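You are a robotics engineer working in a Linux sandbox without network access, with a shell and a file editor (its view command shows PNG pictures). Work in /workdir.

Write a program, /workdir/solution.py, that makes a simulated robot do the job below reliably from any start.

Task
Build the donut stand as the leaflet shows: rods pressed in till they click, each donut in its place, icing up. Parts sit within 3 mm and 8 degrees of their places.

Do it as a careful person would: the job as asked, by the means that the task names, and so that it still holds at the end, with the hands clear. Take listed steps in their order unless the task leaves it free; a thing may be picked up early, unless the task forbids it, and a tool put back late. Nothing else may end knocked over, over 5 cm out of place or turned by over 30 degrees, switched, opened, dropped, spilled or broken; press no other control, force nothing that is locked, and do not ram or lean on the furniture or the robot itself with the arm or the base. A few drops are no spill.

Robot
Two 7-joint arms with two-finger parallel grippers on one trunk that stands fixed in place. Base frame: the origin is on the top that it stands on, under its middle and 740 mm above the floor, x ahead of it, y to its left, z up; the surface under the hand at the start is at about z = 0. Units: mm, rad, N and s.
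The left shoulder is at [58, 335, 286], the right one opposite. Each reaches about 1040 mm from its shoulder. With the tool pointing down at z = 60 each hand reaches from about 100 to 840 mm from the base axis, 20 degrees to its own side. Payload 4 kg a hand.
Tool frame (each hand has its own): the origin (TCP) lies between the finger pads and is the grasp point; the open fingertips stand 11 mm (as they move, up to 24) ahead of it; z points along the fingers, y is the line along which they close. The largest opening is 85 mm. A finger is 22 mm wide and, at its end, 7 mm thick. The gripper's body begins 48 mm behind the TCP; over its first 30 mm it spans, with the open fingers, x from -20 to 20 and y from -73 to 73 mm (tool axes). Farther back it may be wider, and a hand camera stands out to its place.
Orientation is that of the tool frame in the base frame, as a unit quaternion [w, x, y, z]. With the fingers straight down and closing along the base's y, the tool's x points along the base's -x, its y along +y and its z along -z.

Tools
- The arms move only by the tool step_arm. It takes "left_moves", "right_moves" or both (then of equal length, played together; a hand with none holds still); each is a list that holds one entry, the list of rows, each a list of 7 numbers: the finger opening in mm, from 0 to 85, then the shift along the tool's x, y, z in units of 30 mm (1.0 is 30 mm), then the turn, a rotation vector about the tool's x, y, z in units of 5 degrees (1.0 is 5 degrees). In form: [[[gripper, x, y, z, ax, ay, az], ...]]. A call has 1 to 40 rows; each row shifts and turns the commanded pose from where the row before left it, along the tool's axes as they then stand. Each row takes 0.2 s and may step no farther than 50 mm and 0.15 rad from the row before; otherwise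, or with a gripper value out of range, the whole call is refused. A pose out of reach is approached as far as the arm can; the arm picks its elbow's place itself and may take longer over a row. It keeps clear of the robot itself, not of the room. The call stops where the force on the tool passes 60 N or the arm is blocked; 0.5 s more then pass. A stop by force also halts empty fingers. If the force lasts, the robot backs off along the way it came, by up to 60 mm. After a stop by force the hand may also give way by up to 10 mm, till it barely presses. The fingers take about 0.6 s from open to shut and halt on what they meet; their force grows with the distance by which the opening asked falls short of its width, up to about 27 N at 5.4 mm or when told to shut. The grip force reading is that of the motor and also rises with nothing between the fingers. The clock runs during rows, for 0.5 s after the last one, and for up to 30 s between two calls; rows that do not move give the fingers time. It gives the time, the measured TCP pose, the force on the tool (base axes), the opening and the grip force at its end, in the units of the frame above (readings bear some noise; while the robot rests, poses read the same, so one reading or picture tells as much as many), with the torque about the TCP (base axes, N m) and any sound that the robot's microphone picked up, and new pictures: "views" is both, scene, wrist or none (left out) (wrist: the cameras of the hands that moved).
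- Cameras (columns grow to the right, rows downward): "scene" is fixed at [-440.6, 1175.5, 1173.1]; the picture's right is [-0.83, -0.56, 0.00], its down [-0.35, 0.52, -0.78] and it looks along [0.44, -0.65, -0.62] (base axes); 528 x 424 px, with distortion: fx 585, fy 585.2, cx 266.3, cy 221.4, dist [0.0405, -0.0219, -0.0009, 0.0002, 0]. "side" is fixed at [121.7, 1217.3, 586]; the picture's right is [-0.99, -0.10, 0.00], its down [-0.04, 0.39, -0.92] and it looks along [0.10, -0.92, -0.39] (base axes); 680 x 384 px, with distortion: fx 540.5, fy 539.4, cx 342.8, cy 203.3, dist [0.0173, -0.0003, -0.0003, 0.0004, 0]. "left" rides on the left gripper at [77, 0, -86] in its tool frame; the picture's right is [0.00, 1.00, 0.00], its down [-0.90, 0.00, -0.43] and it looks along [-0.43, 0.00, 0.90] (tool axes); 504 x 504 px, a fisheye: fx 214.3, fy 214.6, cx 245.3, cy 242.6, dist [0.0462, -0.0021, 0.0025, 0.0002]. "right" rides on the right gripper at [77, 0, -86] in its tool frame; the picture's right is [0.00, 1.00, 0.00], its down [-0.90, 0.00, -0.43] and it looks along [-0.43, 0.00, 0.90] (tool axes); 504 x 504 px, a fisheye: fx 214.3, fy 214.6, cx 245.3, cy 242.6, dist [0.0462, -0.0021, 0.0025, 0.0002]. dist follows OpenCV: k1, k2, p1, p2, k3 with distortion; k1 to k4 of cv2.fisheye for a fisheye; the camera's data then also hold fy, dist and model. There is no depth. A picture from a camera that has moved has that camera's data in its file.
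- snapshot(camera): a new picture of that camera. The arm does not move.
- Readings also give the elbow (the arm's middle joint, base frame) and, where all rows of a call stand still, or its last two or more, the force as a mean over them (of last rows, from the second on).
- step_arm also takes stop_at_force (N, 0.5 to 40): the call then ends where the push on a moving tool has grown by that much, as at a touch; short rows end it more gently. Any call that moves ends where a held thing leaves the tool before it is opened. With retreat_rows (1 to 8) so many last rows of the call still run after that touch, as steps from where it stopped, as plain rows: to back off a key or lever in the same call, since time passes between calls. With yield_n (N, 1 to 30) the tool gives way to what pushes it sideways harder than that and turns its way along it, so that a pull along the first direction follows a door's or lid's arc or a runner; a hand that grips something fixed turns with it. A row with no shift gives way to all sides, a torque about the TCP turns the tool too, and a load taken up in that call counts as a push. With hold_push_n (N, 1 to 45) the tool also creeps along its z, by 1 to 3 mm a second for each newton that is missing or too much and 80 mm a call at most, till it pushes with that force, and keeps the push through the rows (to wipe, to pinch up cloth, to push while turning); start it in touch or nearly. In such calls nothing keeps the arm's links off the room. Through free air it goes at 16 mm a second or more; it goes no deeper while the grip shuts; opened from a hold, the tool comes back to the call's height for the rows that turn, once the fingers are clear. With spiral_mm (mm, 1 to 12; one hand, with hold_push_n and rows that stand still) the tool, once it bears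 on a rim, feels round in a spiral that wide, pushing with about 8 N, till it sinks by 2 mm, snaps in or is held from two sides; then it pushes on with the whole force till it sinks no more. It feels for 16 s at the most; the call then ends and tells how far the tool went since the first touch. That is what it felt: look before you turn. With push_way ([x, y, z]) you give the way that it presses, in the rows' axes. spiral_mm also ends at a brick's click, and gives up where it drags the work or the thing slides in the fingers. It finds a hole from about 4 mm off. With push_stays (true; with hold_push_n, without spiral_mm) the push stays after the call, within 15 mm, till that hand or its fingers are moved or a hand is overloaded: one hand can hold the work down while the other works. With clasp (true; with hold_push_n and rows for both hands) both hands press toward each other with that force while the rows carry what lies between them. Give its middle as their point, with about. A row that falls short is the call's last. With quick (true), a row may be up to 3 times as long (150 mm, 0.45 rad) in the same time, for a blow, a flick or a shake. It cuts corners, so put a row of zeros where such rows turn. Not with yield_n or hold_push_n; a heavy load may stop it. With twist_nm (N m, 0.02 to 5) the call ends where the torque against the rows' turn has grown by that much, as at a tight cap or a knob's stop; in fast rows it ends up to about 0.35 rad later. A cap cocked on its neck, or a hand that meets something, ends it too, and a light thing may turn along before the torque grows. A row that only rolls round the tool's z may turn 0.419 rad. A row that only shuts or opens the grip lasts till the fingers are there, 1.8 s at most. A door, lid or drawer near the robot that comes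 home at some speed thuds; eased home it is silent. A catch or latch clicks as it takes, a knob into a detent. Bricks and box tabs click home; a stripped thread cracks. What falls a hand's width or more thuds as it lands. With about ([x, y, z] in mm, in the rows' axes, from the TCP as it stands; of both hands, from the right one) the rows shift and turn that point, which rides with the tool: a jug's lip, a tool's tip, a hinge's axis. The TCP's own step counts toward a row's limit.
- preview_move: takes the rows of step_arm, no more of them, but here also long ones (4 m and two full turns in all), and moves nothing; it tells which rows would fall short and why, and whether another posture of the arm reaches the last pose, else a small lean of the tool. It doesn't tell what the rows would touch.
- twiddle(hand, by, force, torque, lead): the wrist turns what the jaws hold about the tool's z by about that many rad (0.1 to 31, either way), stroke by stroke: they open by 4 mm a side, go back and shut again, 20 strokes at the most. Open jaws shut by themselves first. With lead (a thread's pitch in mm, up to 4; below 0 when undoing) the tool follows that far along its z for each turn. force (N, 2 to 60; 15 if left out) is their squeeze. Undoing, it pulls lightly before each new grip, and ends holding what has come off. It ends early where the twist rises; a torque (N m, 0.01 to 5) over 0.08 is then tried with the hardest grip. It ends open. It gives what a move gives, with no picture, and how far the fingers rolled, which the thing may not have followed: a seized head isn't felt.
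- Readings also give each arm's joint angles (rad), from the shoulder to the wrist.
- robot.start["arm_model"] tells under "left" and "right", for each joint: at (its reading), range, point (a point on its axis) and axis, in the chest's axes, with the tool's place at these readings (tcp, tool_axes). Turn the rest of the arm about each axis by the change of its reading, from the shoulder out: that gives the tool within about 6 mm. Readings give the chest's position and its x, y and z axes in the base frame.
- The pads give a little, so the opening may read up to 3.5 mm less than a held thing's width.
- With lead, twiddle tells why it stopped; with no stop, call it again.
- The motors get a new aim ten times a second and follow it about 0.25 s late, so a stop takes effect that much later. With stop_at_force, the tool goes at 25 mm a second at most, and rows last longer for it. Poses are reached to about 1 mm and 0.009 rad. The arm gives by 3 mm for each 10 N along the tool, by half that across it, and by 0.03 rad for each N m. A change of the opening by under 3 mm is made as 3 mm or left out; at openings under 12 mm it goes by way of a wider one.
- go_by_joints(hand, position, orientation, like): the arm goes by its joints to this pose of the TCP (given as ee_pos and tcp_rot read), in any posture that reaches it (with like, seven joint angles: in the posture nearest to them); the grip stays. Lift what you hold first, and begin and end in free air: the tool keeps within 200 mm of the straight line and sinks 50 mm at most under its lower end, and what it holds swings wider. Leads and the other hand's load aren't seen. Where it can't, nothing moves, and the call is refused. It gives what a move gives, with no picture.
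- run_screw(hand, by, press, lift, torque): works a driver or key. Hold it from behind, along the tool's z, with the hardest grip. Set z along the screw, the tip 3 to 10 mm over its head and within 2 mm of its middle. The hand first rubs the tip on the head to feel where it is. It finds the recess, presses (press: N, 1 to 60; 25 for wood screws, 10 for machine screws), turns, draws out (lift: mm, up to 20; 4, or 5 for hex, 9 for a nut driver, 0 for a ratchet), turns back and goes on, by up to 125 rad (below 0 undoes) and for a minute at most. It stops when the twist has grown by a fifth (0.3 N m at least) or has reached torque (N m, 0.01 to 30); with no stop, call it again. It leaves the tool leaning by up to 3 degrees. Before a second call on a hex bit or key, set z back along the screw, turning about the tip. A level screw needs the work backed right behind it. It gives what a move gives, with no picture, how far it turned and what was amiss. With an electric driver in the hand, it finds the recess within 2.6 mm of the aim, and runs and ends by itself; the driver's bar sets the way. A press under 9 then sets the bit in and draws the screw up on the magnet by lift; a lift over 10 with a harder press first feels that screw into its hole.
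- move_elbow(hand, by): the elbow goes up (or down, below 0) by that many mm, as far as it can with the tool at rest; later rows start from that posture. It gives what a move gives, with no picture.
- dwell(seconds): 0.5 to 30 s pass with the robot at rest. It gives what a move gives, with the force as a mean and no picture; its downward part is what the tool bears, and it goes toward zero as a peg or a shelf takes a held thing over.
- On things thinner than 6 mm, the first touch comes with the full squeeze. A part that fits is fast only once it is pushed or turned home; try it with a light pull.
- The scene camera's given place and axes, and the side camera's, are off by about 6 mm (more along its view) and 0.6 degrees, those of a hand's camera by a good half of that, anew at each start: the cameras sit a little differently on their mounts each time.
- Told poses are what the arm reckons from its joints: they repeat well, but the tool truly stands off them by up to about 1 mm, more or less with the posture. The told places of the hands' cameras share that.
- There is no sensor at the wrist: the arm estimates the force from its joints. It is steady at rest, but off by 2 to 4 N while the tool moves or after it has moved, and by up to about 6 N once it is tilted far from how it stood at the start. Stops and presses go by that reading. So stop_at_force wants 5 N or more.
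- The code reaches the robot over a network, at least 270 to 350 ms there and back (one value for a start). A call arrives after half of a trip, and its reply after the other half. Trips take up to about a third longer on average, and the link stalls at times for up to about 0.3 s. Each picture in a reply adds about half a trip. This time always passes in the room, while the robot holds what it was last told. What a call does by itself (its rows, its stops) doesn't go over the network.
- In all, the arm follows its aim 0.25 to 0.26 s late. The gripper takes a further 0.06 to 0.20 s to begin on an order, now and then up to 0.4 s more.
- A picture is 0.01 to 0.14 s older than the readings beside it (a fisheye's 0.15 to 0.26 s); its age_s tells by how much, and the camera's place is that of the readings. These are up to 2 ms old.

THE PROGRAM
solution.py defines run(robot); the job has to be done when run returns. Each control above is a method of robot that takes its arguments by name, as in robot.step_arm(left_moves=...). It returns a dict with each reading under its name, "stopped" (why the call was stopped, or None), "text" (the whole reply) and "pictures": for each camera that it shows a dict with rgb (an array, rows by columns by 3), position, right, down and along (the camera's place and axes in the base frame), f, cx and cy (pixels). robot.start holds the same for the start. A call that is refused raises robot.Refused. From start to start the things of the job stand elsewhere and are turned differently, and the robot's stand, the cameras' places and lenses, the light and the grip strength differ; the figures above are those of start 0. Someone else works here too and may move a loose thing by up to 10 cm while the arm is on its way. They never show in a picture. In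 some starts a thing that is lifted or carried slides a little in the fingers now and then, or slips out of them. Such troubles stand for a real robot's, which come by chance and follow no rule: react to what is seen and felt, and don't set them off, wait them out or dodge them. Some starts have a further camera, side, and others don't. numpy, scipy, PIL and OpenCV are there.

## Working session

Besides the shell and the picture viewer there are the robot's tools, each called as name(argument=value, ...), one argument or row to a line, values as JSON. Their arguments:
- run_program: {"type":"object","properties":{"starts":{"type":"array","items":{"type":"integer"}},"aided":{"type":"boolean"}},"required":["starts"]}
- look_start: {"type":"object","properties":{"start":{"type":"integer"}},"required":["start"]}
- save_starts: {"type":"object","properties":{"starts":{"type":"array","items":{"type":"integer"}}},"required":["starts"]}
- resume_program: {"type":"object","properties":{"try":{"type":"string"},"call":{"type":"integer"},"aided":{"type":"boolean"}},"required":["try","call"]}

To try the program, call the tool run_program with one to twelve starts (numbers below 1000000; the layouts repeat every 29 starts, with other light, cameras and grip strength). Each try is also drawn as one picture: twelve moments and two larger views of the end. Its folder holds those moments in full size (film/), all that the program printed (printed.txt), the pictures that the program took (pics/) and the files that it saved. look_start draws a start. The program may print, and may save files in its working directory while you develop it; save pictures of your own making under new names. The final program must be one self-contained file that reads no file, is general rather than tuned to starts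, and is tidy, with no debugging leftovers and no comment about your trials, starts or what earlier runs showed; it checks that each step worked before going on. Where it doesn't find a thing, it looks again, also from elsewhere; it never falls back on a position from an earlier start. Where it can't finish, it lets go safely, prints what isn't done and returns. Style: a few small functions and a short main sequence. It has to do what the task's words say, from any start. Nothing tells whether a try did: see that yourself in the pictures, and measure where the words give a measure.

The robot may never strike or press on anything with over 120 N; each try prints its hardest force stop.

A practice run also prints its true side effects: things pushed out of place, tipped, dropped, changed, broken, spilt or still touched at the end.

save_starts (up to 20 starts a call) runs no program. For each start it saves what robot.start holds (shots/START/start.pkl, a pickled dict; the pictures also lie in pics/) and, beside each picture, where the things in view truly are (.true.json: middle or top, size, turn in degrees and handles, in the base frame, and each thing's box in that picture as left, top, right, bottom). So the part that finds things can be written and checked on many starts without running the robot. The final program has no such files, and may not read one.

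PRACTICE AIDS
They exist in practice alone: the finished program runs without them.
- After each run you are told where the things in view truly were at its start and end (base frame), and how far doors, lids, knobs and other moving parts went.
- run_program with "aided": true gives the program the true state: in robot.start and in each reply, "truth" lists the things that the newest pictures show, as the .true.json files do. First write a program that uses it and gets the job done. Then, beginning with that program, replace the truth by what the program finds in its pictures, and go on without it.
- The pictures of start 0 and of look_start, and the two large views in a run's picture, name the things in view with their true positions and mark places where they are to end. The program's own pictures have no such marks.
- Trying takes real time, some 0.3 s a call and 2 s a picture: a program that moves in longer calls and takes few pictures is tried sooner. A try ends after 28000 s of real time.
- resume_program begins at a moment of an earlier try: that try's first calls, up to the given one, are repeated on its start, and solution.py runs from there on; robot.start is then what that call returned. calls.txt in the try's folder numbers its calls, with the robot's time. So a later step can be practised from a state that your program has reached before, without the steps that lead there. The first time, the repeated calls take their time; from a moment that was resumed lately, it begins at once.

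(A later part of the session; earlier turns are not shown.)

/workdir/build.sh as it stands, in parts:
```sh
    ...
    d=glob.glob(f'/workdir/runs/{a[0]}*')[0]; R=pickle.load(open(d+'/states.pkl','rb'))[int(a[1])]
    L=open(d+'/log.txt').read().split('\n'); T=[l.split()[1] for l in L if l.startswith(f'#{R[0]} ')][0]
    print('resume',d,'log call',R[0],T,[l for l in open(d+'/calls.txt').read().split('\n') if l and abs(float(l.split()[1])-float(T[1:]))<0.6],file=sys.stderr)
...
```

```bash
cd /workdir && cat src/p9*.py; cat src/dbg.py exp_force.py t_lift.py
```

```text
# ---------------------------------------------------------------- making mishaps good


def put_down(bench, goal):
    """Sets the load down on level ground."""
    load = bench.load
    way = carry(bench, goal, load.grasp)
    load.arm.sink(way.clear[2] - way.low[2] + 6)
    release(load)
    way.leave(load.arm)


def stand_back(bench):
    """Sets the load down in its place in the rack, or a ring where it lay."""
    load, name = bench.load, bench.load.part.name
    home = bench.in_rack(name) if load.part.home else load.part
    way = carry(bench, home, load.grasp)
    if home.home:
        load.bring(home.foot + 60 * UP)
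        bench.measure('rack', bench.look(load.arm))
        home = bench.in_rack(name)
    if home.kind == 'rod':
        touch_down(load, at(bench.rack, [home.home[0] + 16, home.home[1], RACK_TOP]))
    thread(load, home.foot + 12 * UP, 17 if home.home else 12, above=16)
    release(load)
    way.leave(load.arm)


def free_hand(bench):
    """Gets the working hand empty and above everything; a load that can't go back is let go where it touches down."""
    arm = bench.arms[bench.busy]
    bench.mishap = arm.point
    try:
        bench.arms[OTHER[arm.side]].park()
        arm.rise()
        if arm.load:
            bench.setbacks[arm.load.part.name, arm.side, arm.load.grasp.pitch] += 1
            if arm.load.part.lying:
                put_down(bench, arm.load.part)
            else:
                stand_back(bench)
    except Trouble as trouble:
        print(f'Freeing the hand: {trouble}.')
        note('TROUBLE again', trouble)
        if arm.load:
            arm.sink(arm.load.foot()[2])
            release(arm.load)
        arm.rise()


def look_again(bench, name):
    """Finds the loose parts anew, and the base and the rack if they have been moved; gives the pictures."""
    for pictures in look_over(bench, bench.setbacks[name] // 2):
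        for which, frame in (('base', bench.base), ('rack', bench.rack)):
            bench.measure(which, min(pictures, key=lambda picture: apart(picture.pose()[0], frame)), least=5)
        if take_stock(bench, pictures):
            break
    return pictures


def views_of(bench, spot):
    """Pictures of a spot from round about above it, or else from the robot's front; none if no hand gets there."""
    def plan(side, middle, yaw, height):
        turn = attitude(yaw)
        points = middle + circle(90, 4) - turn.apply([77, 0, height])
        gap = min(gap_at(point, turn, 85, bench.blocks()) for point in points)
        return min(best_posture(side, points, turn)[1], (gap - 25) / 50) - height / 1000, turn, points

    sides = sorted(SIGN, key=lambda side: -SIGN[side] * spot[1])
    for shift, side in itertools.product((0, 70, 140), sides):
        middle = spot + shift * unit([400, 0, spot[2]] - spot)
        room, turn, points = max((plan(side, middle, yaw, height) for yaw in ALL_ROUND for height in (115, 165, 230)),
                                 key=lambda found: found[0])
        if room > -0.2 and bench.use(side).jump(aloft(side, points[0], turn, 290), turn, points):
            arm = bench.arms[side]
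            pictures = [arm.look() for point in points if arm.move(point)]
            arm.rise()
            return pictures
    return []


def as_it_lies(bench, name, middle, turn):
    """A part that is not upright, from its middle and its turn; a sign that is nearly level lies flat."""
    (kind, _, height, _), (across, normal, axis) = KIT[name], turn.as_matrix().T
    yaw = bearing_of(axis)
    if kind == 'sign' and abs(normal[2]) > 0.98 and middle[2] < bench.floor(middle) + 6:
        axis = unit(axis * [1, 1, 0])
    elif kind == 'sign':
        yaw += np.degrees(np.arctan(across[2] / (across @ np.cross(UP, axis))))
    return Part(name, middle - (11 if kind == 'finial' else height / 2) * axis, yaw, axis)


def pose_at(bench, name, spot, others):
    """The pose in which a part shows best about a spot, seen past the others: its score, middle and turn."""
    spot = np.array([*spot[:2], 20])
    views = [view.behind(others) for view in views_of(bench, spot)]
    return climb(views, name, climb(views, name, spot, 16)[1], 2) if views else (0, spot, spin(0))


def measure_stray(bench, name, spot):
    """The part as it lies or stands about a spot; None if it is not there, or is a rod in a hole."""
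    home, (score, middle, turn) = bench.in_rack(name), pose_at(bench, name, spot, bench.parts_but(name))
    rise, yaw, is_home = turn.apply(UP)[2], bearing_of(turn.apply([1, 0, 0])), apart(middle, home.foot) < 7
    note('stray', name, score, middle, turn.apply(UP), yaw)
    standing = Part(name, np.array([*middle[:2], bench.floor(middle)]), yaw)
    if home.kind == 'rod' and abs(rise) > 0.75:
        holes = [home.foot, *(at(bench.base, [*bush, 0]) for bush in BUSHES.values())]
        return standing if score > 0 and abs(rise) > 0.998 and all(apart(middle, hole) > 5 for hole in holes) else None
    if score < 0.15:
        return None
    if is_home and (abs(rise) > 0.75 if name == 'sign' else rise > 0.75 and np.cos(np.radians(yaw - home.yaw)) > 0.97):
        return home
    return as_it_lies(bench, name, middle, turn) if rise < 0.75 else standing


def find_stray(bench, pictures, goal):
    """Looks for a part that may have fallen, and works it free; a finial or the sign is also stood up."""
    now = [picture.behind(bench.parts_but(goal.name)) for picture in pictures]
    spots = [*spot_strays(now, bench.first_pictures, goal.name, bench.mishap)[:3], bench.mishap]
    part = next(filter(None, (measure_stray(bench, goal.name, spot) for spot in spots)), None)
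    for turn in range(5):
        if not part or part.racked:
            return part
        bench.update(part)
        is_stuck = part.lying and turn == 0 and np.linalg.norm(bench.mishap - part.along(0.5)) < 80
        if not is_stuck and (part.kind == 'rod' or not part.lying) and options(bench, goal):
            return part
        place = part.kind != 'rod' and not is_stuck and resting_place(bench, part)
        part = shift(bench, place) if place else shove(bench, part)
        part = measure_stray(bench, goal.name, part.along(0.2 if part.kind == 'finial' else 0.5))
    raise Trouble('it does not come free')


def resting_place(bench, part):
    """Where a stray can be stood, else laid so that it can; a finial that stands cramped is moved by its figure."""
    def cost(*stages):
        bench.update(stages[0])
        first = min((choice[0] for choice in options(bench, stages[1])), default=np.inf)
        return first + (cost(*stages[1:]) if len(stages) > 2 and first < np.inf else 0)

    def laid(spot, yaw):
        axis = spin(yaw).apply([1, 0, 0])
        return Part(name, spot + HALF_THICKNESS[part.kind] * UP - part.height / 2 * axis, yaw, axis)

    def stood(spot):
        return bench.in_rack(name) if name == 'sign' else Part(name, spot)

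    name, spots = part.name, [*at(bench.rack, [[x, 45, RACK_TOP] for x in (-37, 37)])]
    spots += [np.mean(bench.tray, 0)] * (name != 'sign')  # the sign would not show on the tray
    direct = [(part, stood(spot)) for spot in spots if name != 'sign' or part.axis[2] in (0, 1)]
    if name != 'sign' and not part.lying:
        direct = [(part.figure(), Part(name, spot, yaw).figure()) for spot in spots for yaw in (90, 180, 270)]
    detours = [(part, laid(spot, yaw), stood(spot)) for spot in spots for yaw in range(0, 360, 45) if part.lying]
    for routes in filter(None, (direct, detours)):
        least, route = min(((cost(*route), route) for route in routes), key=lambda found: found[0])
        bench.update(route[0])
        if least < np.inf:
            return route[1]
    return None


def shift(bench, goal):
    """Takes a stray and sets it down as the goal, which it gives back."""
    take(bench, goal)
    if goal.kind == 'finial' and not goal.lying:
        bench.load.grasp.slack = 34  # wide enough to let the figure out
    if goal.racked:
        stand_back(bench)
    else:
        put_down(bench, goal)
    return goal


def shoves(bench, part):
    """Where shut fingertips might be set, behind a part or on its back, with the push from there and its cost."""
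    def gain(push):
        gaps = [clearance(body + share * push, blocks) for share in np.linspace(0, 1, 7)]
        return (min(40, gaps[-1]) + 3 * (min(gaps) - gaps[0])) / 5 - np.linalg.norm(push) / 50

    blocks, body = bench.blocks(part), np.array([part.along(share) for share in (0, 0.5, 1)])
    middle, half = part.along(0.17 if part.kind == 'finial' else 0.5), HALF_THICKNESS[part.kind]
    corners = np.vstack([body + part.axes(0).apply([0, side * part.width / 2, 0]) for side in (-1, 1)])
    for way in spin(bearing_of(part.axis) + 11.25).apply(circle(1, 16)):
        push, back = max((length * way for length in (45, 90, 135)), key=gain), ((middle - corners) @ way).max() + 15
        behind = middle - back * way
        behind[2] = max(corners[:, 2].min() - half, bench.floor(behind))
        if behind[2] < middle[2]:
            yield Part(part.name, behind + 10 * UP, bearing_of(way)), push, np.random.uniform(0, 2) - gain(push)
        yield Part(part.name, middle + half * UP, bearing_of(way)), push, (1 if part.kind == 'rod' else 7) - gain(push)


def shove(bench, part):
    """Moves a part that lies too cramped to be taken toward open ground; gives it as it should lie now."""
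    tips = [Grasp(p, tip_offset(p, 0, 0, along), 0, 0, (0, 90, 180, 270), abs(p) / 40 + abs(along) / 3)
            for p, along in ((0, 0), (-20, 0), (20, 0), (-35, 0), (35, 0), (0, -9.5), (0, 9.5))]
    blocks, pushes, choices = bench.blocks(part), {}, []
    for start, push, cost in shoves(bench, part):
        pushes[start] = push
        for more, side, _, tip, way in ways_to(bench, start, tips, blocks):
            if all(gap_at(way.low + s * push, way.turn, 0, blocks, start.foot[0]) > 1 for s in (0.3, 0.6, 1)):
                choices.append((cost + more, side, start, tip, way))
    arm, start, _, way = go_over(bench, choices)
    if not (arm.sink(way.clear[2] - way.low[2] - 6) and arm.sink(14)):
        arm.move(arm.point - 1.5 * UP)
    before = arm.point
    arm.move(arm.aim + pushes[start], 4, stop_at_force=10)
    note('drag', pushes[start], arm.force, arm.point - way.low)
    moved = Part(part.name, part.foot + 0.7 * (arm.point - before), part.yaw, part.axis)
    arm.rise()
    return moved


def open_ground(bench, grasp, blocks):
    """A place for the ring in the hand, away from the blocks and best on the tray, where the hand has most room."""
    def merit(place):
        room = len(setting(bench, bench.busy, ring, place, grasp))
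        return room > 0, min(45, clearance(place.foot[None], blocks)), place.foot[2] == TRAY_TOP, room

    ring, spots = bench.load.part, [*bench.tray, *at(bench.rack, [[x, 60, RACK_TOP] for x in (-70, 0, 70)])]
    spots += [spot for spot in field(160, 400, -800, 600, 40) if clearance(spot[None], blocks) > 45
              and not any(bench.floor(spot + step) for step in circle(45, 8))]
    return max((Part(ring.name, spot) for spot in spots), key=merit)


def lift_out(bench, ring, lean):
    """Takes a ring that leans along its x, best across that, and lets go of it on open ground, where it falls flat."""
    holds = [Grasp(p, tip_offset(p, ring.width, above, along), ring.width, 16, (askew, askew + 180),
                   abs(p) / 60 + cost + 5 * lean ** 2 * np.sin(np.radians(askew)) + np.random.uniform(0, 0.3))
             for p in range(-45, 46, 9) for askew in range(0, 180, 20)
             for above, along, cost in ((3, 0, 0), (3, -6, 0.5), (3, 6, 0.5), (8, 0, 1))]
    close_on(bench, *go_over(bench, ways_to(bench, ring, holds, bench.blocks(ring))))
    bench.load.grasp.headings = ALL_ROUND
    place = open_ground(bench, bench.load.grasp, bench.blocks() + ring.blocks())
    put_down(bench, Part(ring.name, place.foot + 18 * UP))


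def turn_over(bench, donut):
    """Stands a donut on its rim on the tray, takes a new hold with the hand more upright, and tips it on from there."""
    take(bench, donut)
    load, arm, pitch = bench.load, bench.load.arm, bench.load.grasp.pitch
    middle = load.inside + load.grasp.turn.inv().apply(donut.height / 2 * UP)
    leaning, upright = (Grasp(p, [22, 0, 27] - attitude(0, p).apply(middle), donut.width, 13)
                        for p in (pitch + 90, pitch + 52))
    spot = open_ground(bench, upright, bench.blocks())
    leaning.headings = [way.heading for way in setting(bench, arm.side, donut, spot, upright)]
    way = carry(bench, spot, leaning)
    arm.move(way.low, 10)
    if not arm.rows_through([upright.pose(spot, way.heading)]):
        raise Trouble('there is no room to turn it over')
    arm.grip(leaning.opening)
    arm.glide(*upright.pose(spot, way.heading))
    shut_gently(arm)
    arm.move(arm.aim + 8 * UP)
    arm.glide(way.low + 8 * UP, way.turn)
    arm.move(way.low + 3 * UP)
    release(load)
    way.leave(arm)


def right_ring(bench, ring):
    """Looks closely at a ring that has moved, and rights it if need be; tells whether it was handled."""
    others = [part for part in bench.built + bench.rings(settled=True) if part.kind != 'disc' or ring.kind == 'disc']
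    score, middle, turn = pose_at(bench, ring.name, ring.foot, others)
    axis, floor = turn.apply(UP), bench.floor(middle)
    is_flat = abs(axis[2]) > 0.92 and middle[2] < floor + ring.height / 2 + 7
    is_plain = is_flat and floor != BASE_TOP and ring in bench.loose and apart(ring.foot, middle) < 12
    note('stray ring', ring.name, score, middle, axis, floor, is_flat, is_plain)
    if score < 0.2 or bench.pile(middle):
        return False
    if is_plain and ring.name != 'dough':
        bench.settled.append(ring.foot)
        return False
    if is_plain and floor == TRAY_TOP and options(bench, ring):
        turn_over(bench, ring)
    else:
        ring = Part(ring.name, np.array([*middle[:2], max(floor, middle[2] - 12)]), bearing_of(axis))
        bench.loose = [part for part in bench.loose if not part.is_ring or apart(part.foot, middle) > 20] + [ring]
        lift_out(bench, ring, np.hypot(*axis[:2]))
    return True


def right_rings(bench, pictures, name):
    """Sees to it that all discs and donuts lie flat and icing up; one that does not show so is sought in any pose."""
    earlier = [picture.behind(Part(name, spot) for spot in bench.tray) for picture in bench.first_pictures]
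    bench.settled = [spot for spot in bench.settled if apart(spot, bench.mishap) > 20]
    for _ in range(5):
        now = [picture.behind(part for part in bench.loose if part.is_ring) for picture in pictures]
        spots = [] if bench.is_complete() else spot_strays(now, earlier, name, bench.mishap)[:2]
        moved = sorted(bench.rings(settled=False), key=lambda ring: ring.name != 'dough')
        if not any(right_ring(bench, ring) for ring in [Part(name, spot) for spot in spots] + moved):
            return
        pictures = look_again(bench, name)


def make_good(bench, name, place):
    """Looks again after a mishap. A part that has not strayed is sought in the rack, a rod also loose in its bush."""
    pictures = look_again(bench, name)
    goal = bench.goal(name, place)
    if not goal.is_ring:
        in_bush = goal.kind == 'rod' and bench.setbacks[name] % 2 == 0
        bench.update(find_stray(bench, pictures, goal) or (goal if in_bush else bench.in_rack(name)))
    elif bench.setbacks[name] % 5 or not options(bench, goal):  # now and then, go on with another one
        right_rings(bench, pictures, name)


# ---------------------------------------------------------------- the job


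def do_step(bench, name, place):
    """Builds one part in; after a mishap it frees the hand, looks again and begins anew."""
    last = None
    for _ in range(10):
        try:
            if isinstance(last, Silent):
                turn_round(bench, bench.goal(name, place))
            else:
                if last:
                    make_good(bench, name, place)
                take(bench, bench.goal(name, place))
            return build_in(bench, place)
        except Trouble as trouble:
            last = trouble
            print(f'The {name} ({place}): {trouble}.')
            note('TROUBLE', trouble)
            bench.setbacks[name] += 1
            free_hand(bench)
    raise Trouble(f'the {name} could not be built in')


def run(robot):
    bench = Bench(robot)
    try:
        survey(bench)
        for name, place in STEPS:
            do_step(bench, name, place)
    except Trouble as trouble:
        print(f'Stopped: {trouble}. Not done:', ', '.join(f'{n} ({p})' for n, p in STEPS[len(bench.built):]))
    else:
        print('The donut stand is built.')
    for arm in bench.arms.values():
        arm.park()




import pickle as _pk, traceback as _tb
_LOG=open('log.txt','w'); _DATA=[]; _S={'n':0,'t':0,'bench':None}
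_SKIP=('chest','ee_pos','tcp_rot','wrist_force','ft_torque','gripper_width','finger_force','time_s','elbow','joint angles','joints allow','mean force')
def _f(a):
    if isinstance(a,(np.ndarray,list,tuple)): return '['+' '.join(_f(x) for x in a)+']'
    return f'{a:.2f}' if isinstance(a,(float,np.floating)) else str(a)
def _r(v): return ' '.join(f'{x:.1f}' for x in v)
def note(*a): _LOG.write(f"#{_S['n']} t{_S['t']:.0f} "+' '.join(_f(x) for x in a)+'\n'); _LOG.flush()
class _Spy:
    def __init__(s,r): s.r=r; s.start=r.start; s.Refused=r.Refused
    def __getattr__(s,k):
        def call(**kw):
            try: rep=getattr(s.r,k)(**kw)
            except s.Refused as e: _S['n']+=1; note('REFUSED',k,e); raise
            _S['n']+=1; _S['t']=rep.get('time_s',_S['t']); _S['truth']=rep.get('truth')
            if k!='snapshot':
                x=' | '.join(l.split('; the comm')[0] for l in rep['text'].split('\n') if l.strip() and not any(q in l for q in _SKIP))
                side=kw.get('hand') or ('left' if 'left_moves' in kw else 'right' if 'right_moves' in kw else _S['bench'].busy)
                if k!='preview_move': note(' .',k[:4],side[0],_r(rep[side+'_ee_pos']),'F',_r(rep[side+'_wrist_force']),'w',rep[side+'_gripper_width'],rep[side+'_finger_force'],_r(rep[side+'_joint angles'])+' e%.0f'%rep[side+'_elbow'][2],x[:400])
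                else: note(' . preview',x[:200])
            return rep
        return call
_look=Arm.look
def _spy_look(arm):
    p=_look(arm); b=_S['bench']
    _DATA.append(dict(n=_S['n'],side=arm.side,pic=p.shot,point=arm.point,turn=arm.turn.as_quat(),width=arm.width,mounting=arm.mounting.copy(),truth=_S['truth'],base=b.base,rack=b.rack,
        loose=[(q.name,q.foot.copy(),q.yaw) for q in b.loose],built=[(q.name,q.foot.copy(),q.yaw) for q in b.built],step=_S.get('step')))
    note('picture',len(_DATA)-1)
    return p
Arm.look=_spy_look
_init=Bench.__init__
def _spy_init(b,r): _init(b,r); _S['bench']=b
Bench.__init__=_spy_init
_STATES={}
def _state(b):
    P=lambda ps:[(q.name,q.foot.tolist(),float(q.yaw)) for q in ps]
    return dict(arms={k:(a.aim.tolist(),a.facing.as_quat().tolist(),float(a.opening),a.mounting.tolist()) for k,a in b.arms.items()},
        base=b.base.tolist(),rack=b.rack.tolist(),busy=b.busy,loose=P(b.loose),built=P(b.built),fences=[tuple(map(float,f)) for f in b.fences],tray=[t.tolist() for t in b.tray])
_do=do_step
_FIRST=len(RESUME[1]['built']) if RESUME else 0
def do_step(b,name,place):
    k=_S['k']=_S.get('k',-1)+1
    if k<_FIRST or COUNT and k>=_FIRST+COUNT: return
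    _S['step']=(name,place); _STATES[len(b.built)]=(_S['n'],_state(b)); _pk.dump(_STATES,open('states.pkl','wb'))
    note('STEP',len(b.built),name,place)
    if RESUME and len(RESUME)>2 and k==_FIRST:
        for a in b.arms.values(): a.aim,a.facing,a.opening=a.point,a.turn,float(np.clip(a.width,0,85))
        b.busy=RESUME[2]; b.setbacks[name]+=1
        try: free_hand(b); make_good(b,name,place)
        except Trouble as t: note('TROUBLE',t); free_hand(b)
    return _do(b,name,place)
if RESUME:
    _S['n']=RESUME[0]
    def survey(b):
        st=RESUME[1]
        for k,(aim,q,o,m) in st['arms'].items():
            a=b.arms[k]; a.aim,a.facing,a.opening=np.array(aim),Rot.from_quat(q),o; a.mounting[:]=m
        b.base,b.rack,b.busy,b.fences=np.array(st['base']),np.array(st['rack']),st['busy'],st['fences']
        b.tray=[np.array(t) for t in st.get('tray',[])]
        b.loose,b.built=([Part(n,np.array(f),y) for n,f,y in st[k]] for k in ('loose','built'))
        b.loose=[b.in_rack(p.name) if p.home else p for p in b.loose]; b.settled=[p.foot for p in b.loose if p.is_ring]
        import types
        for d in _pk.load(open(FROM+'/data.pkl','rb'))[:3]:
            arm=types.SimpleNamespace(point=d['point'],turn=Rot.from_quat(d['turn']),width=d['width'],mounting=b.arms[d['side']].mounting)
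            b.first_pictures.append(Picture(d['pic'],arm).behind(b.in_rack(n) for n in KIT if KIT[n][3]))
_run=run
def run(robot):
    try: _run(_Spy(robot))
    except Exception: print(_tb.format_exc()[-900:])
    finally: _pk.dump(_DATA,open('data.pkl','wb'))

_build=build_in; _DROPS=collections.Counter(); _SINCE={}
def _wanted(b,name):
    if 'finial' in FORCE and name==('rose','horseshoe','trophy')[int(abs(b.tray[0][0]+b.tray[0][1])*10)%3]: return FORCE['finial']
    if 'rod' in FORCE and name==('short rod','medium rod','long rod')[int(abs(b.tray[0][0]+b.tray[0][1])*10)%3]: return FORCE['rod']
    return FORCE.get(name,0) if name not in ('finial','rod') else 0
def build_in(b,place):
    part=b.load.part; arm=b.load.arm; goal=b.goal(part.name,place)
    if _DROPS[part.name]<_wanted(b,part.name):
        _DROPS[part.name]+=1; _SINCE[part.name]=b.setbacks[part.name]; rng=np.random.default_rng(int(abs(b.base[0]*1000))+sum(_DROPS.values()))
        mode=rng.uniform()
        if mode<0.15 and goal.kind!='rod':
            _S['hover']=1; return _build(b,place)
        s=rng.uniform(0.0,0.9); spot=np.array([*(arm.aim[:2]*(1-s)+s*goal.foot[:2]+rng.uniform(-40,40,2)*s),arm.aim[2]+5])
        if mode<0.55 and goal.kind=='donut': s=0.3; spot=arm.aim+[*rng.uniform(-45,45,2),5]
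        arm.glide(spot,spin(rng.uniform(-70,70)*s)*arm.facing*Rot.from_euler('xy',rng.normal(0,5,2),degrees=True))
        arm.grip(min(85,arm.width+8)); note('FORCED',arm.point)
        raise Slipped('forced drop')
    return _build(b,place)
_ms=measure_stray
def measure_stray(b,name,spot):
    r=_ms(b,name,spot)
    if KIT[name][0]=='finial': note('TRUE',str([(t['centre'],t['yaw'],t['tilt']) for t in _S['truth'] or [] if name in t['name']]))
    return r
def _play(b):
    part=b.built[-1]
    blocks=[k for k in b.blocks(part) if apart(k,part.foot)>5 or k[6]>part.foot[2]+1]
    arm,_,g,way=go_over(b,ways_to(b,part,grasps(part),blocks))
    arm.move(way.low+2*UP,10,stop_at_force=7); mid=arm.aim
    for s in (1,-1,1,-1):
        arm.move(mid+s*13*arm.facing.apply([0,1,0]),CREEP,stop_at_force=5); d=(arm.point-mid)@arm.facing.apply([0,1,0]); f=np.linalg.norm(arm.force)
        arm.move(mid); arm.look()
        note('PLAY',d,f,part.foot,str([t['centre'][:2] for t in _S['truth'] if 'chocolate' in t['name'] and apart(t['centre'],part.foot)<10]))
    way.leave(arm)
_ds=do_step
class _GiveUp(Exception): pass
def do_step(b,name,place):
    if _S.get('over'): return
    try: _ds(b,name,place)
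    except (Trouble,_GiveUp) as t: print('GAVE UP',name); note('GAVE UP',name); _S['over']=1
    if FORCE.get('play') and (name,place)==('chocolate','right'):
        try: _play(b)
        except Trouble as t: note('PLAY failed',t); b.arms[b.busy].rise()
_mg=make_good
def make_good(b,name,place):
    if b.setbacks[name]>_SINCE.get(name,0)+4: raise _GiveUp()
    return _mg(b,name,place)

_carry=carry
def carry(b,goal,grasp):
    way=_carry(b,goal,grasp)
    if _S.pop('hover',0):
        arm=b.load.arm; arm.grip(min(85,arm.width+8)); note('FORCED hover',arm.point); raise Slipped('forced drop')
    return way
_la=look_again
def _tilted(): return str([(t['name'][:3],*map(int,t['centre']),t['tilt']) for t in _S['truth'] or [] if ('donut' in t['name'] or 'disc' in t['name']) and 3<t['tilt']])
def look_again(b,name):
    r=_la(b,name)
    if KIT[name][0] in ('disc','donut'): note('LOOSE',b.is_complete(),str([(p.name[:3],*map(int,p.foot.round())) for p in b.rings(False)]),'TRUE',_tilted())
    return r
_pa=pose_at
def pose_at(b,name,spot,others):
    r=_pa(b,name,spot,others)
    if not KIT[name][3]: note('TRUE near',str([(t['name'][:3],*map(int,t['centre']),t['tilt']) for t in _S['truth'] or [] if apart(t['centre'],r[1])<45]))
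    return r
import pickle,sys,time,numpy as np,importlib.util
spec=importlib.util.spec_from_file_location('N','/workdir/solution.py'); N=importlib.util.module_from_spec(spec); sys.modules['N']=N; spec.loader.exec_module(N)
class Stop(Exception): pass
def go_over(b,ch):
    print('   choices',len(ch),[(round(c,1),s,g.pitch,w.heading,g.offset.round().tolist()) for c,s,p,g,w in sorted(ch,key=lambda c:c[0])[:3]]); raise Stop
N.go_over=go_over
def bench(run,n=None):
    D=pickle.load(open(f'runs/{run}/data.pkl','rb')); d=D[-1] if n is None else [x for x in D if x['n']<=n][-1]; st=list(pickle.load(open(f'runs/{run}/states.pkl','rb')).values())[-1][1]
    b=N.Bench.__new__(N.Bench); b.base,b.rack,b.busy=d['base'],d['rack'],'left'; b.fences=st['fences']; b.tray=[np.array(t) for t in st['tray']]
    b.loose,b.built=([N.Part(n,f,y) for n,f,y in d[k]] for k in('loose','built')); return b
if __name__=='__main__':
  for run,name,m,bear,lean in (('059_start145','vanilla',(254,-9,49),90,.4),('059_start145','vanilla',(254,-13,43),90,.34),('059_start146','dough',(162,649,14),0,0),('059_start148','disc',(257,-589,36),83,.95),('059_start148','disc',(256,-581,37),83,0),('059_start150','strawberry',(220,-321,41),90,.26),('058_start145','dough',(451,87,23),164,.85),('058_start145','vanilla',(188,57,23),158,.74),('058_start145','dough',(271,203,31),100,.7),('058_start146','strawberry',(220,-88,21),120,.85),('058_start148','disc',(261,-362,30),0,0)):
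    b=bench(run); m=np.array(m,float); ring=N.Part(name,np.array([*m[:2],max(b.floor(m),m[2]-12)]),bear)
    b.loose=[p for p in b.loose if not p.is_ring or N.apart(p.foot,m)>20]+[ring]; print(run,name,m); t=time.time()
    try: N.lift_out(b,ring,lean)
    except Stop: print('   ',round(time.time()-t,1),'s')
```

```bash
cd /workdir && grep -H "stray .* rod" runs/06[23]*/log.txt | sed 's/runs\///; s/\/log.txt//' | cut -c1-130
```

```text
062_start151:#100 t255 stray medium rod 0.31 [412.48 -47.99 3.64] [-0.97 -0.25 0.01] -75.55
062_start151:#282 t612 stray long rod 0.20 [250.01 -101.10 24.82] [0.39 -0.92 -0.04] -172.14
062_start151:#465 t962 stray short rod 0.15 [305.14 -57.94 2.86] [-0.74 -0.68 0.06] 128.60
062_start152:#104 t274 stray medium rod -0.09 [296.80 -219.43 5.77] [-0.31 0.18 0.94] 36.03
062_start152:#116 t294 stray medium rod -0.08 [288.90 -132.04 50.13] [-0.26 0.47 0.85] -168.01
062_start152:#128 t314 stray medium rod 0.21 [304.04 -158.12 55.19] [0.01 -0.00 1.00] -99.87
062_start152:#157 t384 stray medium rod 0.04 [306.65 -158.25 34.24] [0.02 0.00 -1.00] -74.70
062_start152:#169 t404 stray medium rod -0.10 [292.35 -137.03 46.15] [0.25 -0.50 -0.83] -106.16
062_start152:#180 t432 stray medium rod -0.18 [202.04 -272.03 9.29] [-0.34 -0.92 -0.18] -27.77
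062_start152:#191 t459 stray medium rod -0.18 [393.41 -300.91 22.02] [-0.20 -0.22 -0.96] 91.53
062_start152:#219 t529 stray medium rod 0.06 [303.82 -158.81 40.67] [0.01 0.00 1.00] 177.30
062_start152:#231 t548 stray medium rod 0.01 [304.65 -157.83 26.09] [-0.02 0.03 -1.00] -71.96
062_start152:#243 t577 stray medium rod -0.13 [216.36 -211.83 -2.13] [0.25 -0.24 0.94] 119.03
062_start152:#255 t598 stray medium rod -0.09 [200.47 -54.00 -2.79] [0.28 0.32 0.91] -31.00
062_start152:#292 t704 stray medium rod -0.10 [312.80 -221.95 -4.03] [0.36 -0.18 -0.92] -35.35
062_start152:#303 t724 stray medium rod -0.15 [386.56 -294.87 47.71] [0.18 -0.24 -0.95] -38.81
062_start152:#315 t742 stray medium rod 0.13 [302.97 -157.64 47.81] [0.02 0.01 1.00] 143.26
062_start152:#326 t760 stray medium rod -0.15 [394.34 -305.86 6.21] [-0.20 0.23 0.95] -173.07
062_start153:#103 t275 stray medium rod 0.59 [273.45 27.15 27.35] [0.46 -0.89 -0.02] -156.17
062_start153:#260 t602 stray medium rod 0.00 [245.99 122.62 -25.91] [0.34 0.22 0.91] 131.00
062_start153:#273 t632 stray medium rod -0.12 [403.53 -202.84 28.52] [-0.44 -0.05 0.90] -130.49
062_start153:#285 t653 stray medium rod -0.26 [321.09 -42.41 41.64] [0.24 0.91 -0.34] -106.21
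062_start153:#298 t687 stray medium rod 0.08 [279.29 104.02 45.42] [0.47 0.16 0.87] 81.79
062_start154:#104 t267 stray medium rod 0.33 [418.09 -175.50 17.65] [0.14 0.97 -0.21] 164.17
062_start154:#234 t519 stray medium rod -0.23 [362.36 -70.49 30.32] [0.02 -0.99 0.14] 169.34
062_start154:#247 t549 stray medium rod -0.07 [353.69 -0.90 41.74] [0.18 -0.54 -0.82] 132.83
062_start154:#260 t582 stray medium rod 0.12 [361.59 -16.19 57.82] [0.08 0.03 1.00] 139.27
062_start154:#297 t679 stray medium rod -0.20 [355.24 -27.61 27.07] [0.48 0.84 -0.25] 150.43
062_start154:#310 t707 stray medium rod -0.04 [224.39 4.74 25.10] [0.93 0.35 -0.03] -69.04
062_start154:#322 t734 stray medium rod -0.20 [420.16 -318.15 20.58] [0.21 -0.21 -0.95] -112.09
062_start155:#104 t276 stray medium rod 0.43 [398.42 -95.62 3.38] [0.91 0.42 -0.02] -66.51
062_start155:#200 t479 stray long rod 0.50 [238.96 -76.11 27.61] [0.99 0.16 -0.00] 99.26
062_start155:#383 t835 stray short rod 0.31 [269.97 -123.00 2.49] [-0.92 -0.38 -0.02] 112.39
062_start155:#405 t898 stray short rod 0.46 [151.50 -172.87 3.80] [0.94 0.34 -0.01] -71.19
062_start156:#104 t266 stray medium rod 0.46 [349.13 -211.21 19.17] [-0.48 -0.84 0.24] 107.31
062_start156:#284 t629 stray long rod 0.31 [250.12 -285.37 31.91] [-0.81 0.58 -0.11] -129.63
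062_start156:#380 t833 stray short rod 0.32 [378.79 -65.11 3.73] [0.67 0.74 -0.01] 137.24
062_start156:#594 t1217 stray short rod 0.22 [347.33 -261.08 44.72] [0.03 -0.00 -1.00] -47.10
062_start156:#606 t1245 stray short rod -0.26 [204.46 162.10 27.69] [-0.16 0.30 -0.94] 32.87
062_start156:#618 t1269 stray short rod -0.12 [309.39 40.38 7.71] [-0.28 -0.23 0.93] -36.32
062_start156:#647 t1347 stray short rod 0.39 [346.53 -261.75 63.54] [0.02 -0.01 -1.00] -25.05
062_start156:#659 t1377 stray short rod -0.25 [208.87 155.19 46.91] [-0.05 0.25 -0.97] 164.49
062_start156:#671 t1397 stray short rod -0.16 [359.85 287.84 26.68] [0.25 0.35 0.91] 175.76
062_start156:#683 t1420 stray short rod -0.07 [315.42 28.36 55.41] [0.22 -0.22 0.95] 11.16
062_start156:#725 t1524 stray short rod 0.20 [347.62 -262.12 36.99] [0.01 0.01 -1.00] 115.44
062_start156:#737 t1551 stray short rod 0.44 [347.16 -260.88 68.49] [-0.00 0.01 1.00] 154.10
062_start156:#749 t1569 stray short rod 0.46 [347.34 -260.61 67.66] [0.01 0.01 -1.00] 122.03
062_start157:#104 t279 stray medium rod 0.13 [381.15 -139.33 0.60] [0.96 0.29 0.02] 106.68
062_start157:#116 t299 stray medium rod 0.03 [353.93 -147.74 5.06] [0.95 0.29 -0.07] 62.36
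062_start157:#145 t374 stray medium rod 0.27 [406.51 -131.91 3.73] [0.96 0.28 -0.04] 104.29
062_start157:#312 t719 stray medium rod -0.20 [319.72 -176.26 33.75] [0.29 0.36 0.88] 120.20
062_start157:#325 t749 stray medium rod -0.09 [179.45 191.35 14.49] [-0.41 0.36 -0.84] -14.58
062_start158:#103 t288 stray medium rod 0.32 [393.09 -304.77 18.22] [0.75 -0.59 -0.30] -15.13
062_start158:#285 t681 stray long rod 0.27 [219.16 -201.00 3.05] [0.93 0.36 -0.01] -68.82
062_start158:#381 t884 stray short rod 0.18 [273.02 -270.18 35.17] [-0.99 -0.12 0.00] 96.73
062_start158:#522 t1174 stray short rod 0.16 [350.39 -259.40 33.42] [-0.05 -0.00 1.00] -113.55
062_start158:#534 t1202 stray short rod 0.30 [348.40 -260.74 49.51] [0.01 -0.00 1.00] -27.53
062_start158:#547 t1234 stray short rod -0.11 [229.98 164.93 26.34] [-0.28 0.44 -0.85] -36.97
062_start158:#560 t1263 stray short rod -0.08 [365.71 -92.97 13.61] [0.24 0.22 -0.94] 1.24
063_start152:#104 t274 stray medium rod 0.19 [332.85 -243.25 23.04] [-0.60 0.80 -0.04] 44.14
063_start152:#126 t321 stray medium rod 0.25 [312.84 -212.81 23.15] [0.58 -0.81 -0.02] -143.58
063_start152:#148 t372 stray medium rod 0.25 [312.33 -213.93 23.48] [-0.56 0.83 -0.02] -145.80
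063_start152:#170 t439 stray medium rod 0.26 [313.04 -217.47 23.87] [0.51 -0.86 0.01] -149.88
063_start152:#192 t505 stray medium rod 0.23 [312.83 -220.20 24.76] [0.48 -0.88 0.03] -150.18
063_start152:#215 t571 stray medium rod 0.29 [310.79 -218.68 23.72] [-0.47 0.88 -0.03] -156.71
063_start152:#236 t629 stray medium rod 0.26 [312.48 -220.99 23.66] [-0.47 0.88 0.02] 27.94
063_start152:#258 t685 stray medium rod 0.10 [286.59 -195.49 23.21] [0.55 -0.83 0.01] 32.46
063_start152:#286 t755 stray medium rod 0.25 [286.73 -196.54 22.90] [-0.56 0.83 -0.00] 33.87
063_start152:#382 t970 stray long rod 0.23 [247.46 -70.65 26.43] [-0.98 0.18 0.00] -100.14
063_start152:#475 t1171 stray short rod 0.25 [326.18 50.46 26.56] [-1.00 0.01 0.05] -90.74
063_start153:#103 t274 stray medium rod 0.45 [435.64 13.49 3.77] [0.44 -0.90 0.01] -156.96
063_start153:#199 t472 stray long rod 0.48 [383.58 -61.85 3.40] [1.00 0.07 -0.00] 93.96
063_start153:#381 t854 stray short rod 0.49 [330.46 -62.66 19.95] [0.15 0.91 0.38] 132.50
063_start154:#104 t270 stray medium rod 0.22 [408.02 -66.81 3.62] [0.74 0.67 -0.02] -51.34
063_start154:#165 t406 stray medium rod 0.21 [410.26 -65.18 2.85] [0.74 0.67 -0.06] -73.36
063_start154:#262 t610 stray long rod 0.09 [352.29 -246.06 34.39] [0.24 0.97 0.00] -14.03
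063_start154:#274 t628 stray long rod 0.08 [352.08 -245.39 33.16] [0.24 0.97 0.00] 166.05
063_start154:#303 t697 stray long rod 0.13 [352.07 -245.20 35.34] [-0.24 -0.97 -0.01] -13.94
063_start154:#314 t713 stray long rod -0.18 [359.83 -399.04 18.98] [-0.18 0.32 0.93] 11.15
063_start154:#325 t729 stray long rod -0.23 [424.36 -389.67 12.81] [-0.21 0.19 0.96] 104.57
063_start154:#353 t798 stray long rod 0.10 [352.11 -245.57 34.50] [0.24 0.97 -0.00] -15.21
063_start154:#365 t818 stray long rod -0.09 [277.19 -46.34 43.22] [-0.23 -0.26 -0.94] -145.14
063_start154:#402 t917 stray long rod 0.13 [352.19 -246.80 34.53] [0.25 0.97 0.01] 166.15
063_start154:#413 t934 stray long rod -0.22 [420.63 -383.28 3.95] [-0.18 0.19 -0.97] -168.47
063_start157:#104 t275 stray medium rod 0.31 [287.96 -12.04 3.61] [-0.32 0.95 -0.01] 17.10
063_start157:#310 t693 stray long rod 0.25 [293.08 -148.27 23.50] [0.17 0.99 -0.01] 169.26
063_start157:#495 t1073 stray short rod -0.05 [290.61 -110.70 52.07] [-0.26 -0.10 -0.96] -122.91
063_start157:#507 t1100 stray short rod -0.17 [298.76 -277.44 27.17] [0.32 -0.30 0.90] 94.63
063_start157:#519 t1129 stray short rod 0.17 [301.86 -106.47 53.87] [0.01 -0.01 -1.00] 172.69
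063_start157:#556 t1213 stray short rod 0.31 [229.97 -23.83 27.33] [-0.42 0.91 -0.01] -154.80
063_start157:#593 t1294 stray short rod 0.27 [231.29 -21.02 27.66] [0.44 -0.90 0.01] -153.32
063_start158:#104 t288 stray medium rod 0.23 [156.48 -103.55 4.53] [0.95 -0.30 -0.02] -106.72
063_start158:#290 t668 stray long rod 0.30 [403.16 -235.36 3.80] [-0.75 0.66 0.03] -131.79
063_start158:#387 t867 stray short rod 0.18 [302.01 -79.29 28.36] [0.22 -0.98 0.01] 15.05
063_start158:#423 t944 stray short rod 0.10 [303.80 -82.24 27.26] [0.24 -0.97 0.00] 13.85
063_start158:#436 t977 stray short rod -0.11 [229.49 159.20 32.62] [0.37 0.14 0.92] 35.42
063_start158:#448 t1005 stray short rod 0.11 [303.51 -81.90 27.52] [0.24 -0.97 -0.02] -166.32
063_start158:#475 t1082 stray short rod 0.11 [302.94 -81.70 26.59] [0.25 -0.97 0.01] 14.23
063_start158:#487 t1112 stray short rod -0.18 [284.89 -264.04 26.81] [0.31 -0.40 -0.86] -13.27
063_start158:#500 t1145 stray short rod -0.11 [226.32 165.66 22.75] [-0.18 0.47 -0.86] -87.59
063_start158:#513 t1175 stray short rod -0.09 [365.69 -90.22 11.01] [0.23 0.25 -0.94] -127.46
063_start158:#541 t1244 stray short rod 0.11 [303.24 -82.39 26.21] [-0.24 0.97 0.01] -165.59
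063_start158:#553 t1264 stray short rod -0.20 [305.93 -254.57 17.07] [0.39 0.20 0.90] 59.30
063_start159:#104 t289 stray medium rod 0.44 [181.09 -126.85 2.65] [0.99 0.16 0.02] 99.46
063_start159:#180 t481 stray medium rod 0.21 [375.90 -281.52 47.31] [-0.03 -0.02 1.00] -138.12
063_start159:#191 t498 stray medium rod 0.30 [375.56 -282.37 56.12] [0.01 -0.00 -1.00] -117.28
063_start159:#203 t527 stray medium rod -0.11 [213.45 -59.74 8.63] [0.26 -0.22 -0.94] -127.45
063_start159:#232 t614 stray medium rod 0.26 [375.82 -282.38 48.88] [0.01 -0.00 -1.00] -43.24
063_start159:#243 t632 stray medium rod 0.25 [375.64 -281.78 52.15] [0.00 0.00 1.00] -60.05
063_start159:#255 t660 stray medium rod -0.09 [210.91 -59.97 11.18] [-0.26 0.21 0.94] -137.52
063_start160:#112 t291 stray medium rod 0.27 [267.18 -664.99 33.94] [-0.99 -0.16 0.02] 97.53
063_start160:#227 t526 stray long rod -0.20 [340.19 -639.98 37.73] [-0.01 0.01 1.00] -41.48
063_start160:#264 t618 stray long rod 0.15 [259.40 -539.39 1.95] [0.81 -0.59 0.01] 54.14
063_start160:#275 t637 stray long rod -0.28 [267.09 -759.26 29.03] [0.30 0.00 0.95] 142.84
063_start160:#311 t737 stray long rod -0.07 [306.69 -331.79 40.94] [-0.23 0.25 -0.94] -55.54
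063_start160:#323 t756 stray long rod -0.11 [308.24 -390.54 39.66] [0.24 0.23 0.94] -107.30
063_start160:#335 t787 stray long rod 0.34 [260.09 -539.74 3.22] [-0.81 0.58 0.01] -125.23
063_start160:#451 t1045 stray short rod 0.19 [266.70 -509.52 3.42] [1.00 -0.00 -0.01] 89.59
063_start161:#127 t369 stray medium rod -0.08 [305.71 -224.47 24.81] [-0.91 -0.42 -0.01] -79.63
063_start161:#138 t384 stray medium rod -0.19 [329.02 -213.17 22.88] [-0.90 -0.43 0.02] -64.22
063_start161:#182 t512 stray medium rod -0.07 [307.12 -224.11 22.51] [-0.90 -0.43 0.01] 113.67
063_start161:#195 t543 stray medium rod -0.00 [286.63 72.98 24.99] [0.97 -0.26 -0.00] -104.49
063_start161:#209 t569 stray medium rod -0.24 [359.55 -195.66 42.38] [0.06 0.18 0.98] -162.13
063_start161:#252 t702 stray medium rod -0.07 [306.79 -224.29 24.39] [0.90 0.43 -0.01] -75.89
063_start161:#264 t722 stray medium rod -0.14 [348.42 -25.74 -28.65] [-0.29 0.30 0.91] 124.81
063_start161:#308 t848 stray medium rod -0.08 [306.56 -223.43 25.10] [-0.90 -0.44 0.03] -63.35
063_start161:#321 t879 stray medium rod 0.01 [285.98 73.00 23.87] [0.97 -0.26 -0.00] 74.87
063_start161:#333 t906 stray medium rod -0.21 [391.48 -323.09 39.75] [-0.02 0.03 1.00] -59.34
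063_start162:#104 t280 stray medium rod 0.20 [258.89 -245.76 23.99] [0.24 0.97 0.01] -10.66
063_start162:#203 t490 stray long rod 0.06 [206.28 -155.80 5.19] [-0.98 -0.20 0.01] -78.76
063_start162:#215 t509 stray long rod -0.04 [237.99 -149.02 6.87] [-0.98 -0.20 -0.06] -84.02
063_start162:#244 t576 stray long rod 0.26 [185.26 -160.49 3.89] [-0.98 -0.19 0.01] 98.84
063_start162:#339 t772 stray short rod 0.23 [440.32 64.83 3.98] [0.01 1.00 -0.04] -177.32
063_start162:#360 t816 stray short rod 0.29 [424.32 62.94 4.33] [-0.44 0.90 0.05] -155.79
063_start162:#380 t869 stray short rod 0.29 [424.38 63.33 5.67] [-0.44 0.90 0.02] 26.11
063_start162:#401 t914 stray short rod 0.22 [423.34 60.98 4.84] [-0.50 0.87 0.02] 28.17
063_start162:#421 t966 stray short rod 0.28 [422.34 62.69 5.32] [0.50 -0.87 -0.04] 42.01
063_start162:#441 t1018 stray short rod 0.29 [422.36 62.15 3.67] [0.50 -0.87 -0.01] -148.86
063_start163:#100 t255 stray medium rod 0.28 [323.85 -236.24 25.89] [1.00 0.06 -0.01] -84.38
063_start163:#197 t476 stray long rod -0.13 [313.09 -237.73 -20.09] [0.24 -0.22 -0.95] 22.81
063_start163:#209 t494 stray long rod 0.09 [324.79 -145.98 62.45] [0.01 0.01 -1.00] -174.03
063_start163:#289 t641 stray short rod 0.20 [362.43 -71.45 3.52] [0.02 -1.00 0.01] -163.35
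```

```bash
cd /workdir && grep -n -B12 -A6 "TROUBLE.*out of reach" runs/063_start159/log.txt | cut -c1-330 | head -80
```

```text
153-#135 t372  . dwel l 431.0 92.7 330.6 F -0.5 0.0 0.1 w 7.50 38.70 0.5 0.3 -0.1 1.4 0.0 1.4 1.0 e686 
154-#135 t372 passed 8.10 39.20 [2.00 -1.70 -0.80] [-1.40 1.30 -0.50]
155-#136 t374  . step l 431.0 92.8 330.5 F -0.5 -0.1 0.1 w 40.80 0.20 0.5 0.3 -0.1 1.4 0.0 1.4 1.0 e686 
156-#137 t375  . step l 430.7 92.0 411.2 F 0.0 0.0 -1.0 w 40.80 0.00 0.5 0.3 -0.1 1.1 0.0 1.7 1.0 e686 
157-#138 t377  . step r 430.7 -82.1 310.0 F 2.3 -1.6 -1.3 w 8.10 39.20 -0.6 0.8 -0.7 2.1 -1.3 1.2 1.1 e571 
158-#139 t383  . go_b l 149.6 819.4 350.0 F 2.7 -0.7 -1.4 w 40.80 0.00 -1.4 0.5 0.0 1.1 -0.0 1.6 0.2 e664 
159-#140 t386  . step r 430.9 -82.1 310.5 F 0.4 -0.7 1.4 w 8.10 38.50 0.3 0.4 -0.4 1.4 0.1 1.4 -0.7 e680 
160-#140 t386 set 240 0.38
161-#141 t395  . go_b r 210.9 -58.3 330.4 F 0.5 -0.6 0.0 w 8.10 39.40 2.7 -0.3 1.4 1.8 0.3 1.4 1.1 e690 
162-#142 t395  . preview every row is in reach
163-#143 t396  . step r 210.7 -58.9 259.4 F -0.6 -0.8 0.7 w 8.10 38.20 2.9 -0.3 1.6 2.0 0.3 1.2 1.0 e688 
164-#144 t398  . step r 212.3 -56.9 202.6 F -0.3 -1.2 0.5 w 8.10 39.30 3.1 -0.6 1.6 2.1 0.6 1.1 0.7 e648 right hand out of reach, approached as far as the arm can: row 2 (row 2: joint 1 at its end (1 is at the shoulder); short by 14.0 mm and 0.0 rad)
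165:#144 t398 TROUBLE the right hand did not get to [211. -58. 189.] (out of reach)
166-#145 t399  . step r 212.2 -57.3 220.1 F -0.2 -0.3 -0.1 w 8.10 38.90 3.0 -0.5 1.5 2.1 0.6 1.2 0.7 e651 
167-#146 t400  . step r 212.2 -57.9 290.8 F 0.1 -0.9 0.2 w 8.10 38.80 2.9 -0.5 1.4 1.9 0.5 1.4 0.8 e661 
168-#146 t400 set 0 0.46
169-#147 t404  . go_b r 375.1 -282.1 330.0 F 0.1 -0.7 0.0 w 8.10 38.20 1.9 -0.3 1.4 1.8 0.3 1.4 1.0 e689 
170-#148 t404  . preview every row is in reach
171-#149 t406  . step r 374.7 -281.8 280.7 F 0.5 -0.1 1.4 w 8.10 38.60 2.0 -0.3 1.6 1.9 0.3 1.3 0.9 e686 
--
400-#344 t840  . dwel l 431.5 66.4 319.4 F 0.2 1.0 -2.5 w 7.50 38.90 0.6 0.4 -0.0 1.4 0.0 1.4 -2.2 e680 
401-#344 t840 passed 7.50 38.90 [1.90 -1.40 -0.10] [-0.70 1.40 -1.60]
402-#345 t843  . step l 430.8 66.0 319.6 F 0.3 0.4 -1.7 w 40.50 0.10 0.6 0.4 -0.0 1.4 0.0 1.4 -2.2 e680 
403-#346 t845  . step l 430.2 65.4 400.5 F 0.2 0.5 -1.2 w 39.90 0.10 0.6 0.3 -0.0 1.1 0.0 1.7 -2.2 e682 
404-#347 t846  . step r 430.5 -82.5 309.0 F 1.8 -0.3 -1.0 w 7.50 39.00 -0.6 0.8 -0.7 2.1 -1.3 1.2 1.1 e571 
405-#348 t854  . go_b l 150.0 819.9 350.1 F 1.5 0.3 -0.5 w 40.50 0.10 -1.4 0.5 0.0 1.1 -0.0 1.6 0.2 e664 
406-#349 t858  . step r 431.5 -82.2 309.8 F -0.2 -0.9 1.8 w 7.50 38.40 0.3 0.4 -0.4 1.4 0.1 1.4 -0.7 e680 
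407-#349 t858 set 220 0.38
408-#350 t866  . go_b r 210.6 -57.6 329.7 F 1.0 0.0 0.7 w 7.50 39.00 2.7 -0.3 1.4 1.8 0.3 1.4 0.7 e691 
409-#351 t866  . preview every row is in reach
410-#352 t867  . step r 210.7 -58.0 258.3 F 0.6 -2.1 -0.1 w 7.50 39.20 2.9 -0.3 1.6 2.0 0.3 1.2 0.7 e689 
411-#353 t869  . step r 211.0 -58.0 203.4 F -0.6 -1.1 0.1 w 7.50 38.70 3.1 -0.5 1.6 2.1 0.6 1.1 0.4 e658 right hand out of reach, approached as far as the arm can: row 2 (row 2: joint 1 at its end (1 is at the shoulder); short by 15.0 mm and 0.0 rad)
412:#353 t869 TROUBLE the right hand did not get to [211. -58. 189.] (out of reach)
413-#354 t870  . step r 211.5 -58.3 220.1 F -1.1 -0.2 0.4 w 7.50 39.00 3.0 -0.5 1.6 2.1 0.5 1.1 0.5 e661 
414-#355 t871  . step r 211.2 -59.0 290.5 F 0.7 -0.9 -1.4 w 7.50 38.30 2.9 -0.4 1.4 1.9 0.4 1.3 0.5 e670 
415-#355 t871 set 160 0.47
416-#356 t884  . go_b r 375.3 -282.1 329.5 F 0.7 -1.6 0.6 w 7.50 39.00 -1.8 -0.3 -1.5 1.7 -0.3 1.4 -1.7 e682 
417-#357 t884  . preview every row is in reach
418-#358 t886  . step r 374.7 -282.1 280.4 F -0.2 -2.0 -0.2 w 7.50 38.70 -1.9 -0.4 -1.6 1.9 -0.4 1.3 -1.6 e676 
```

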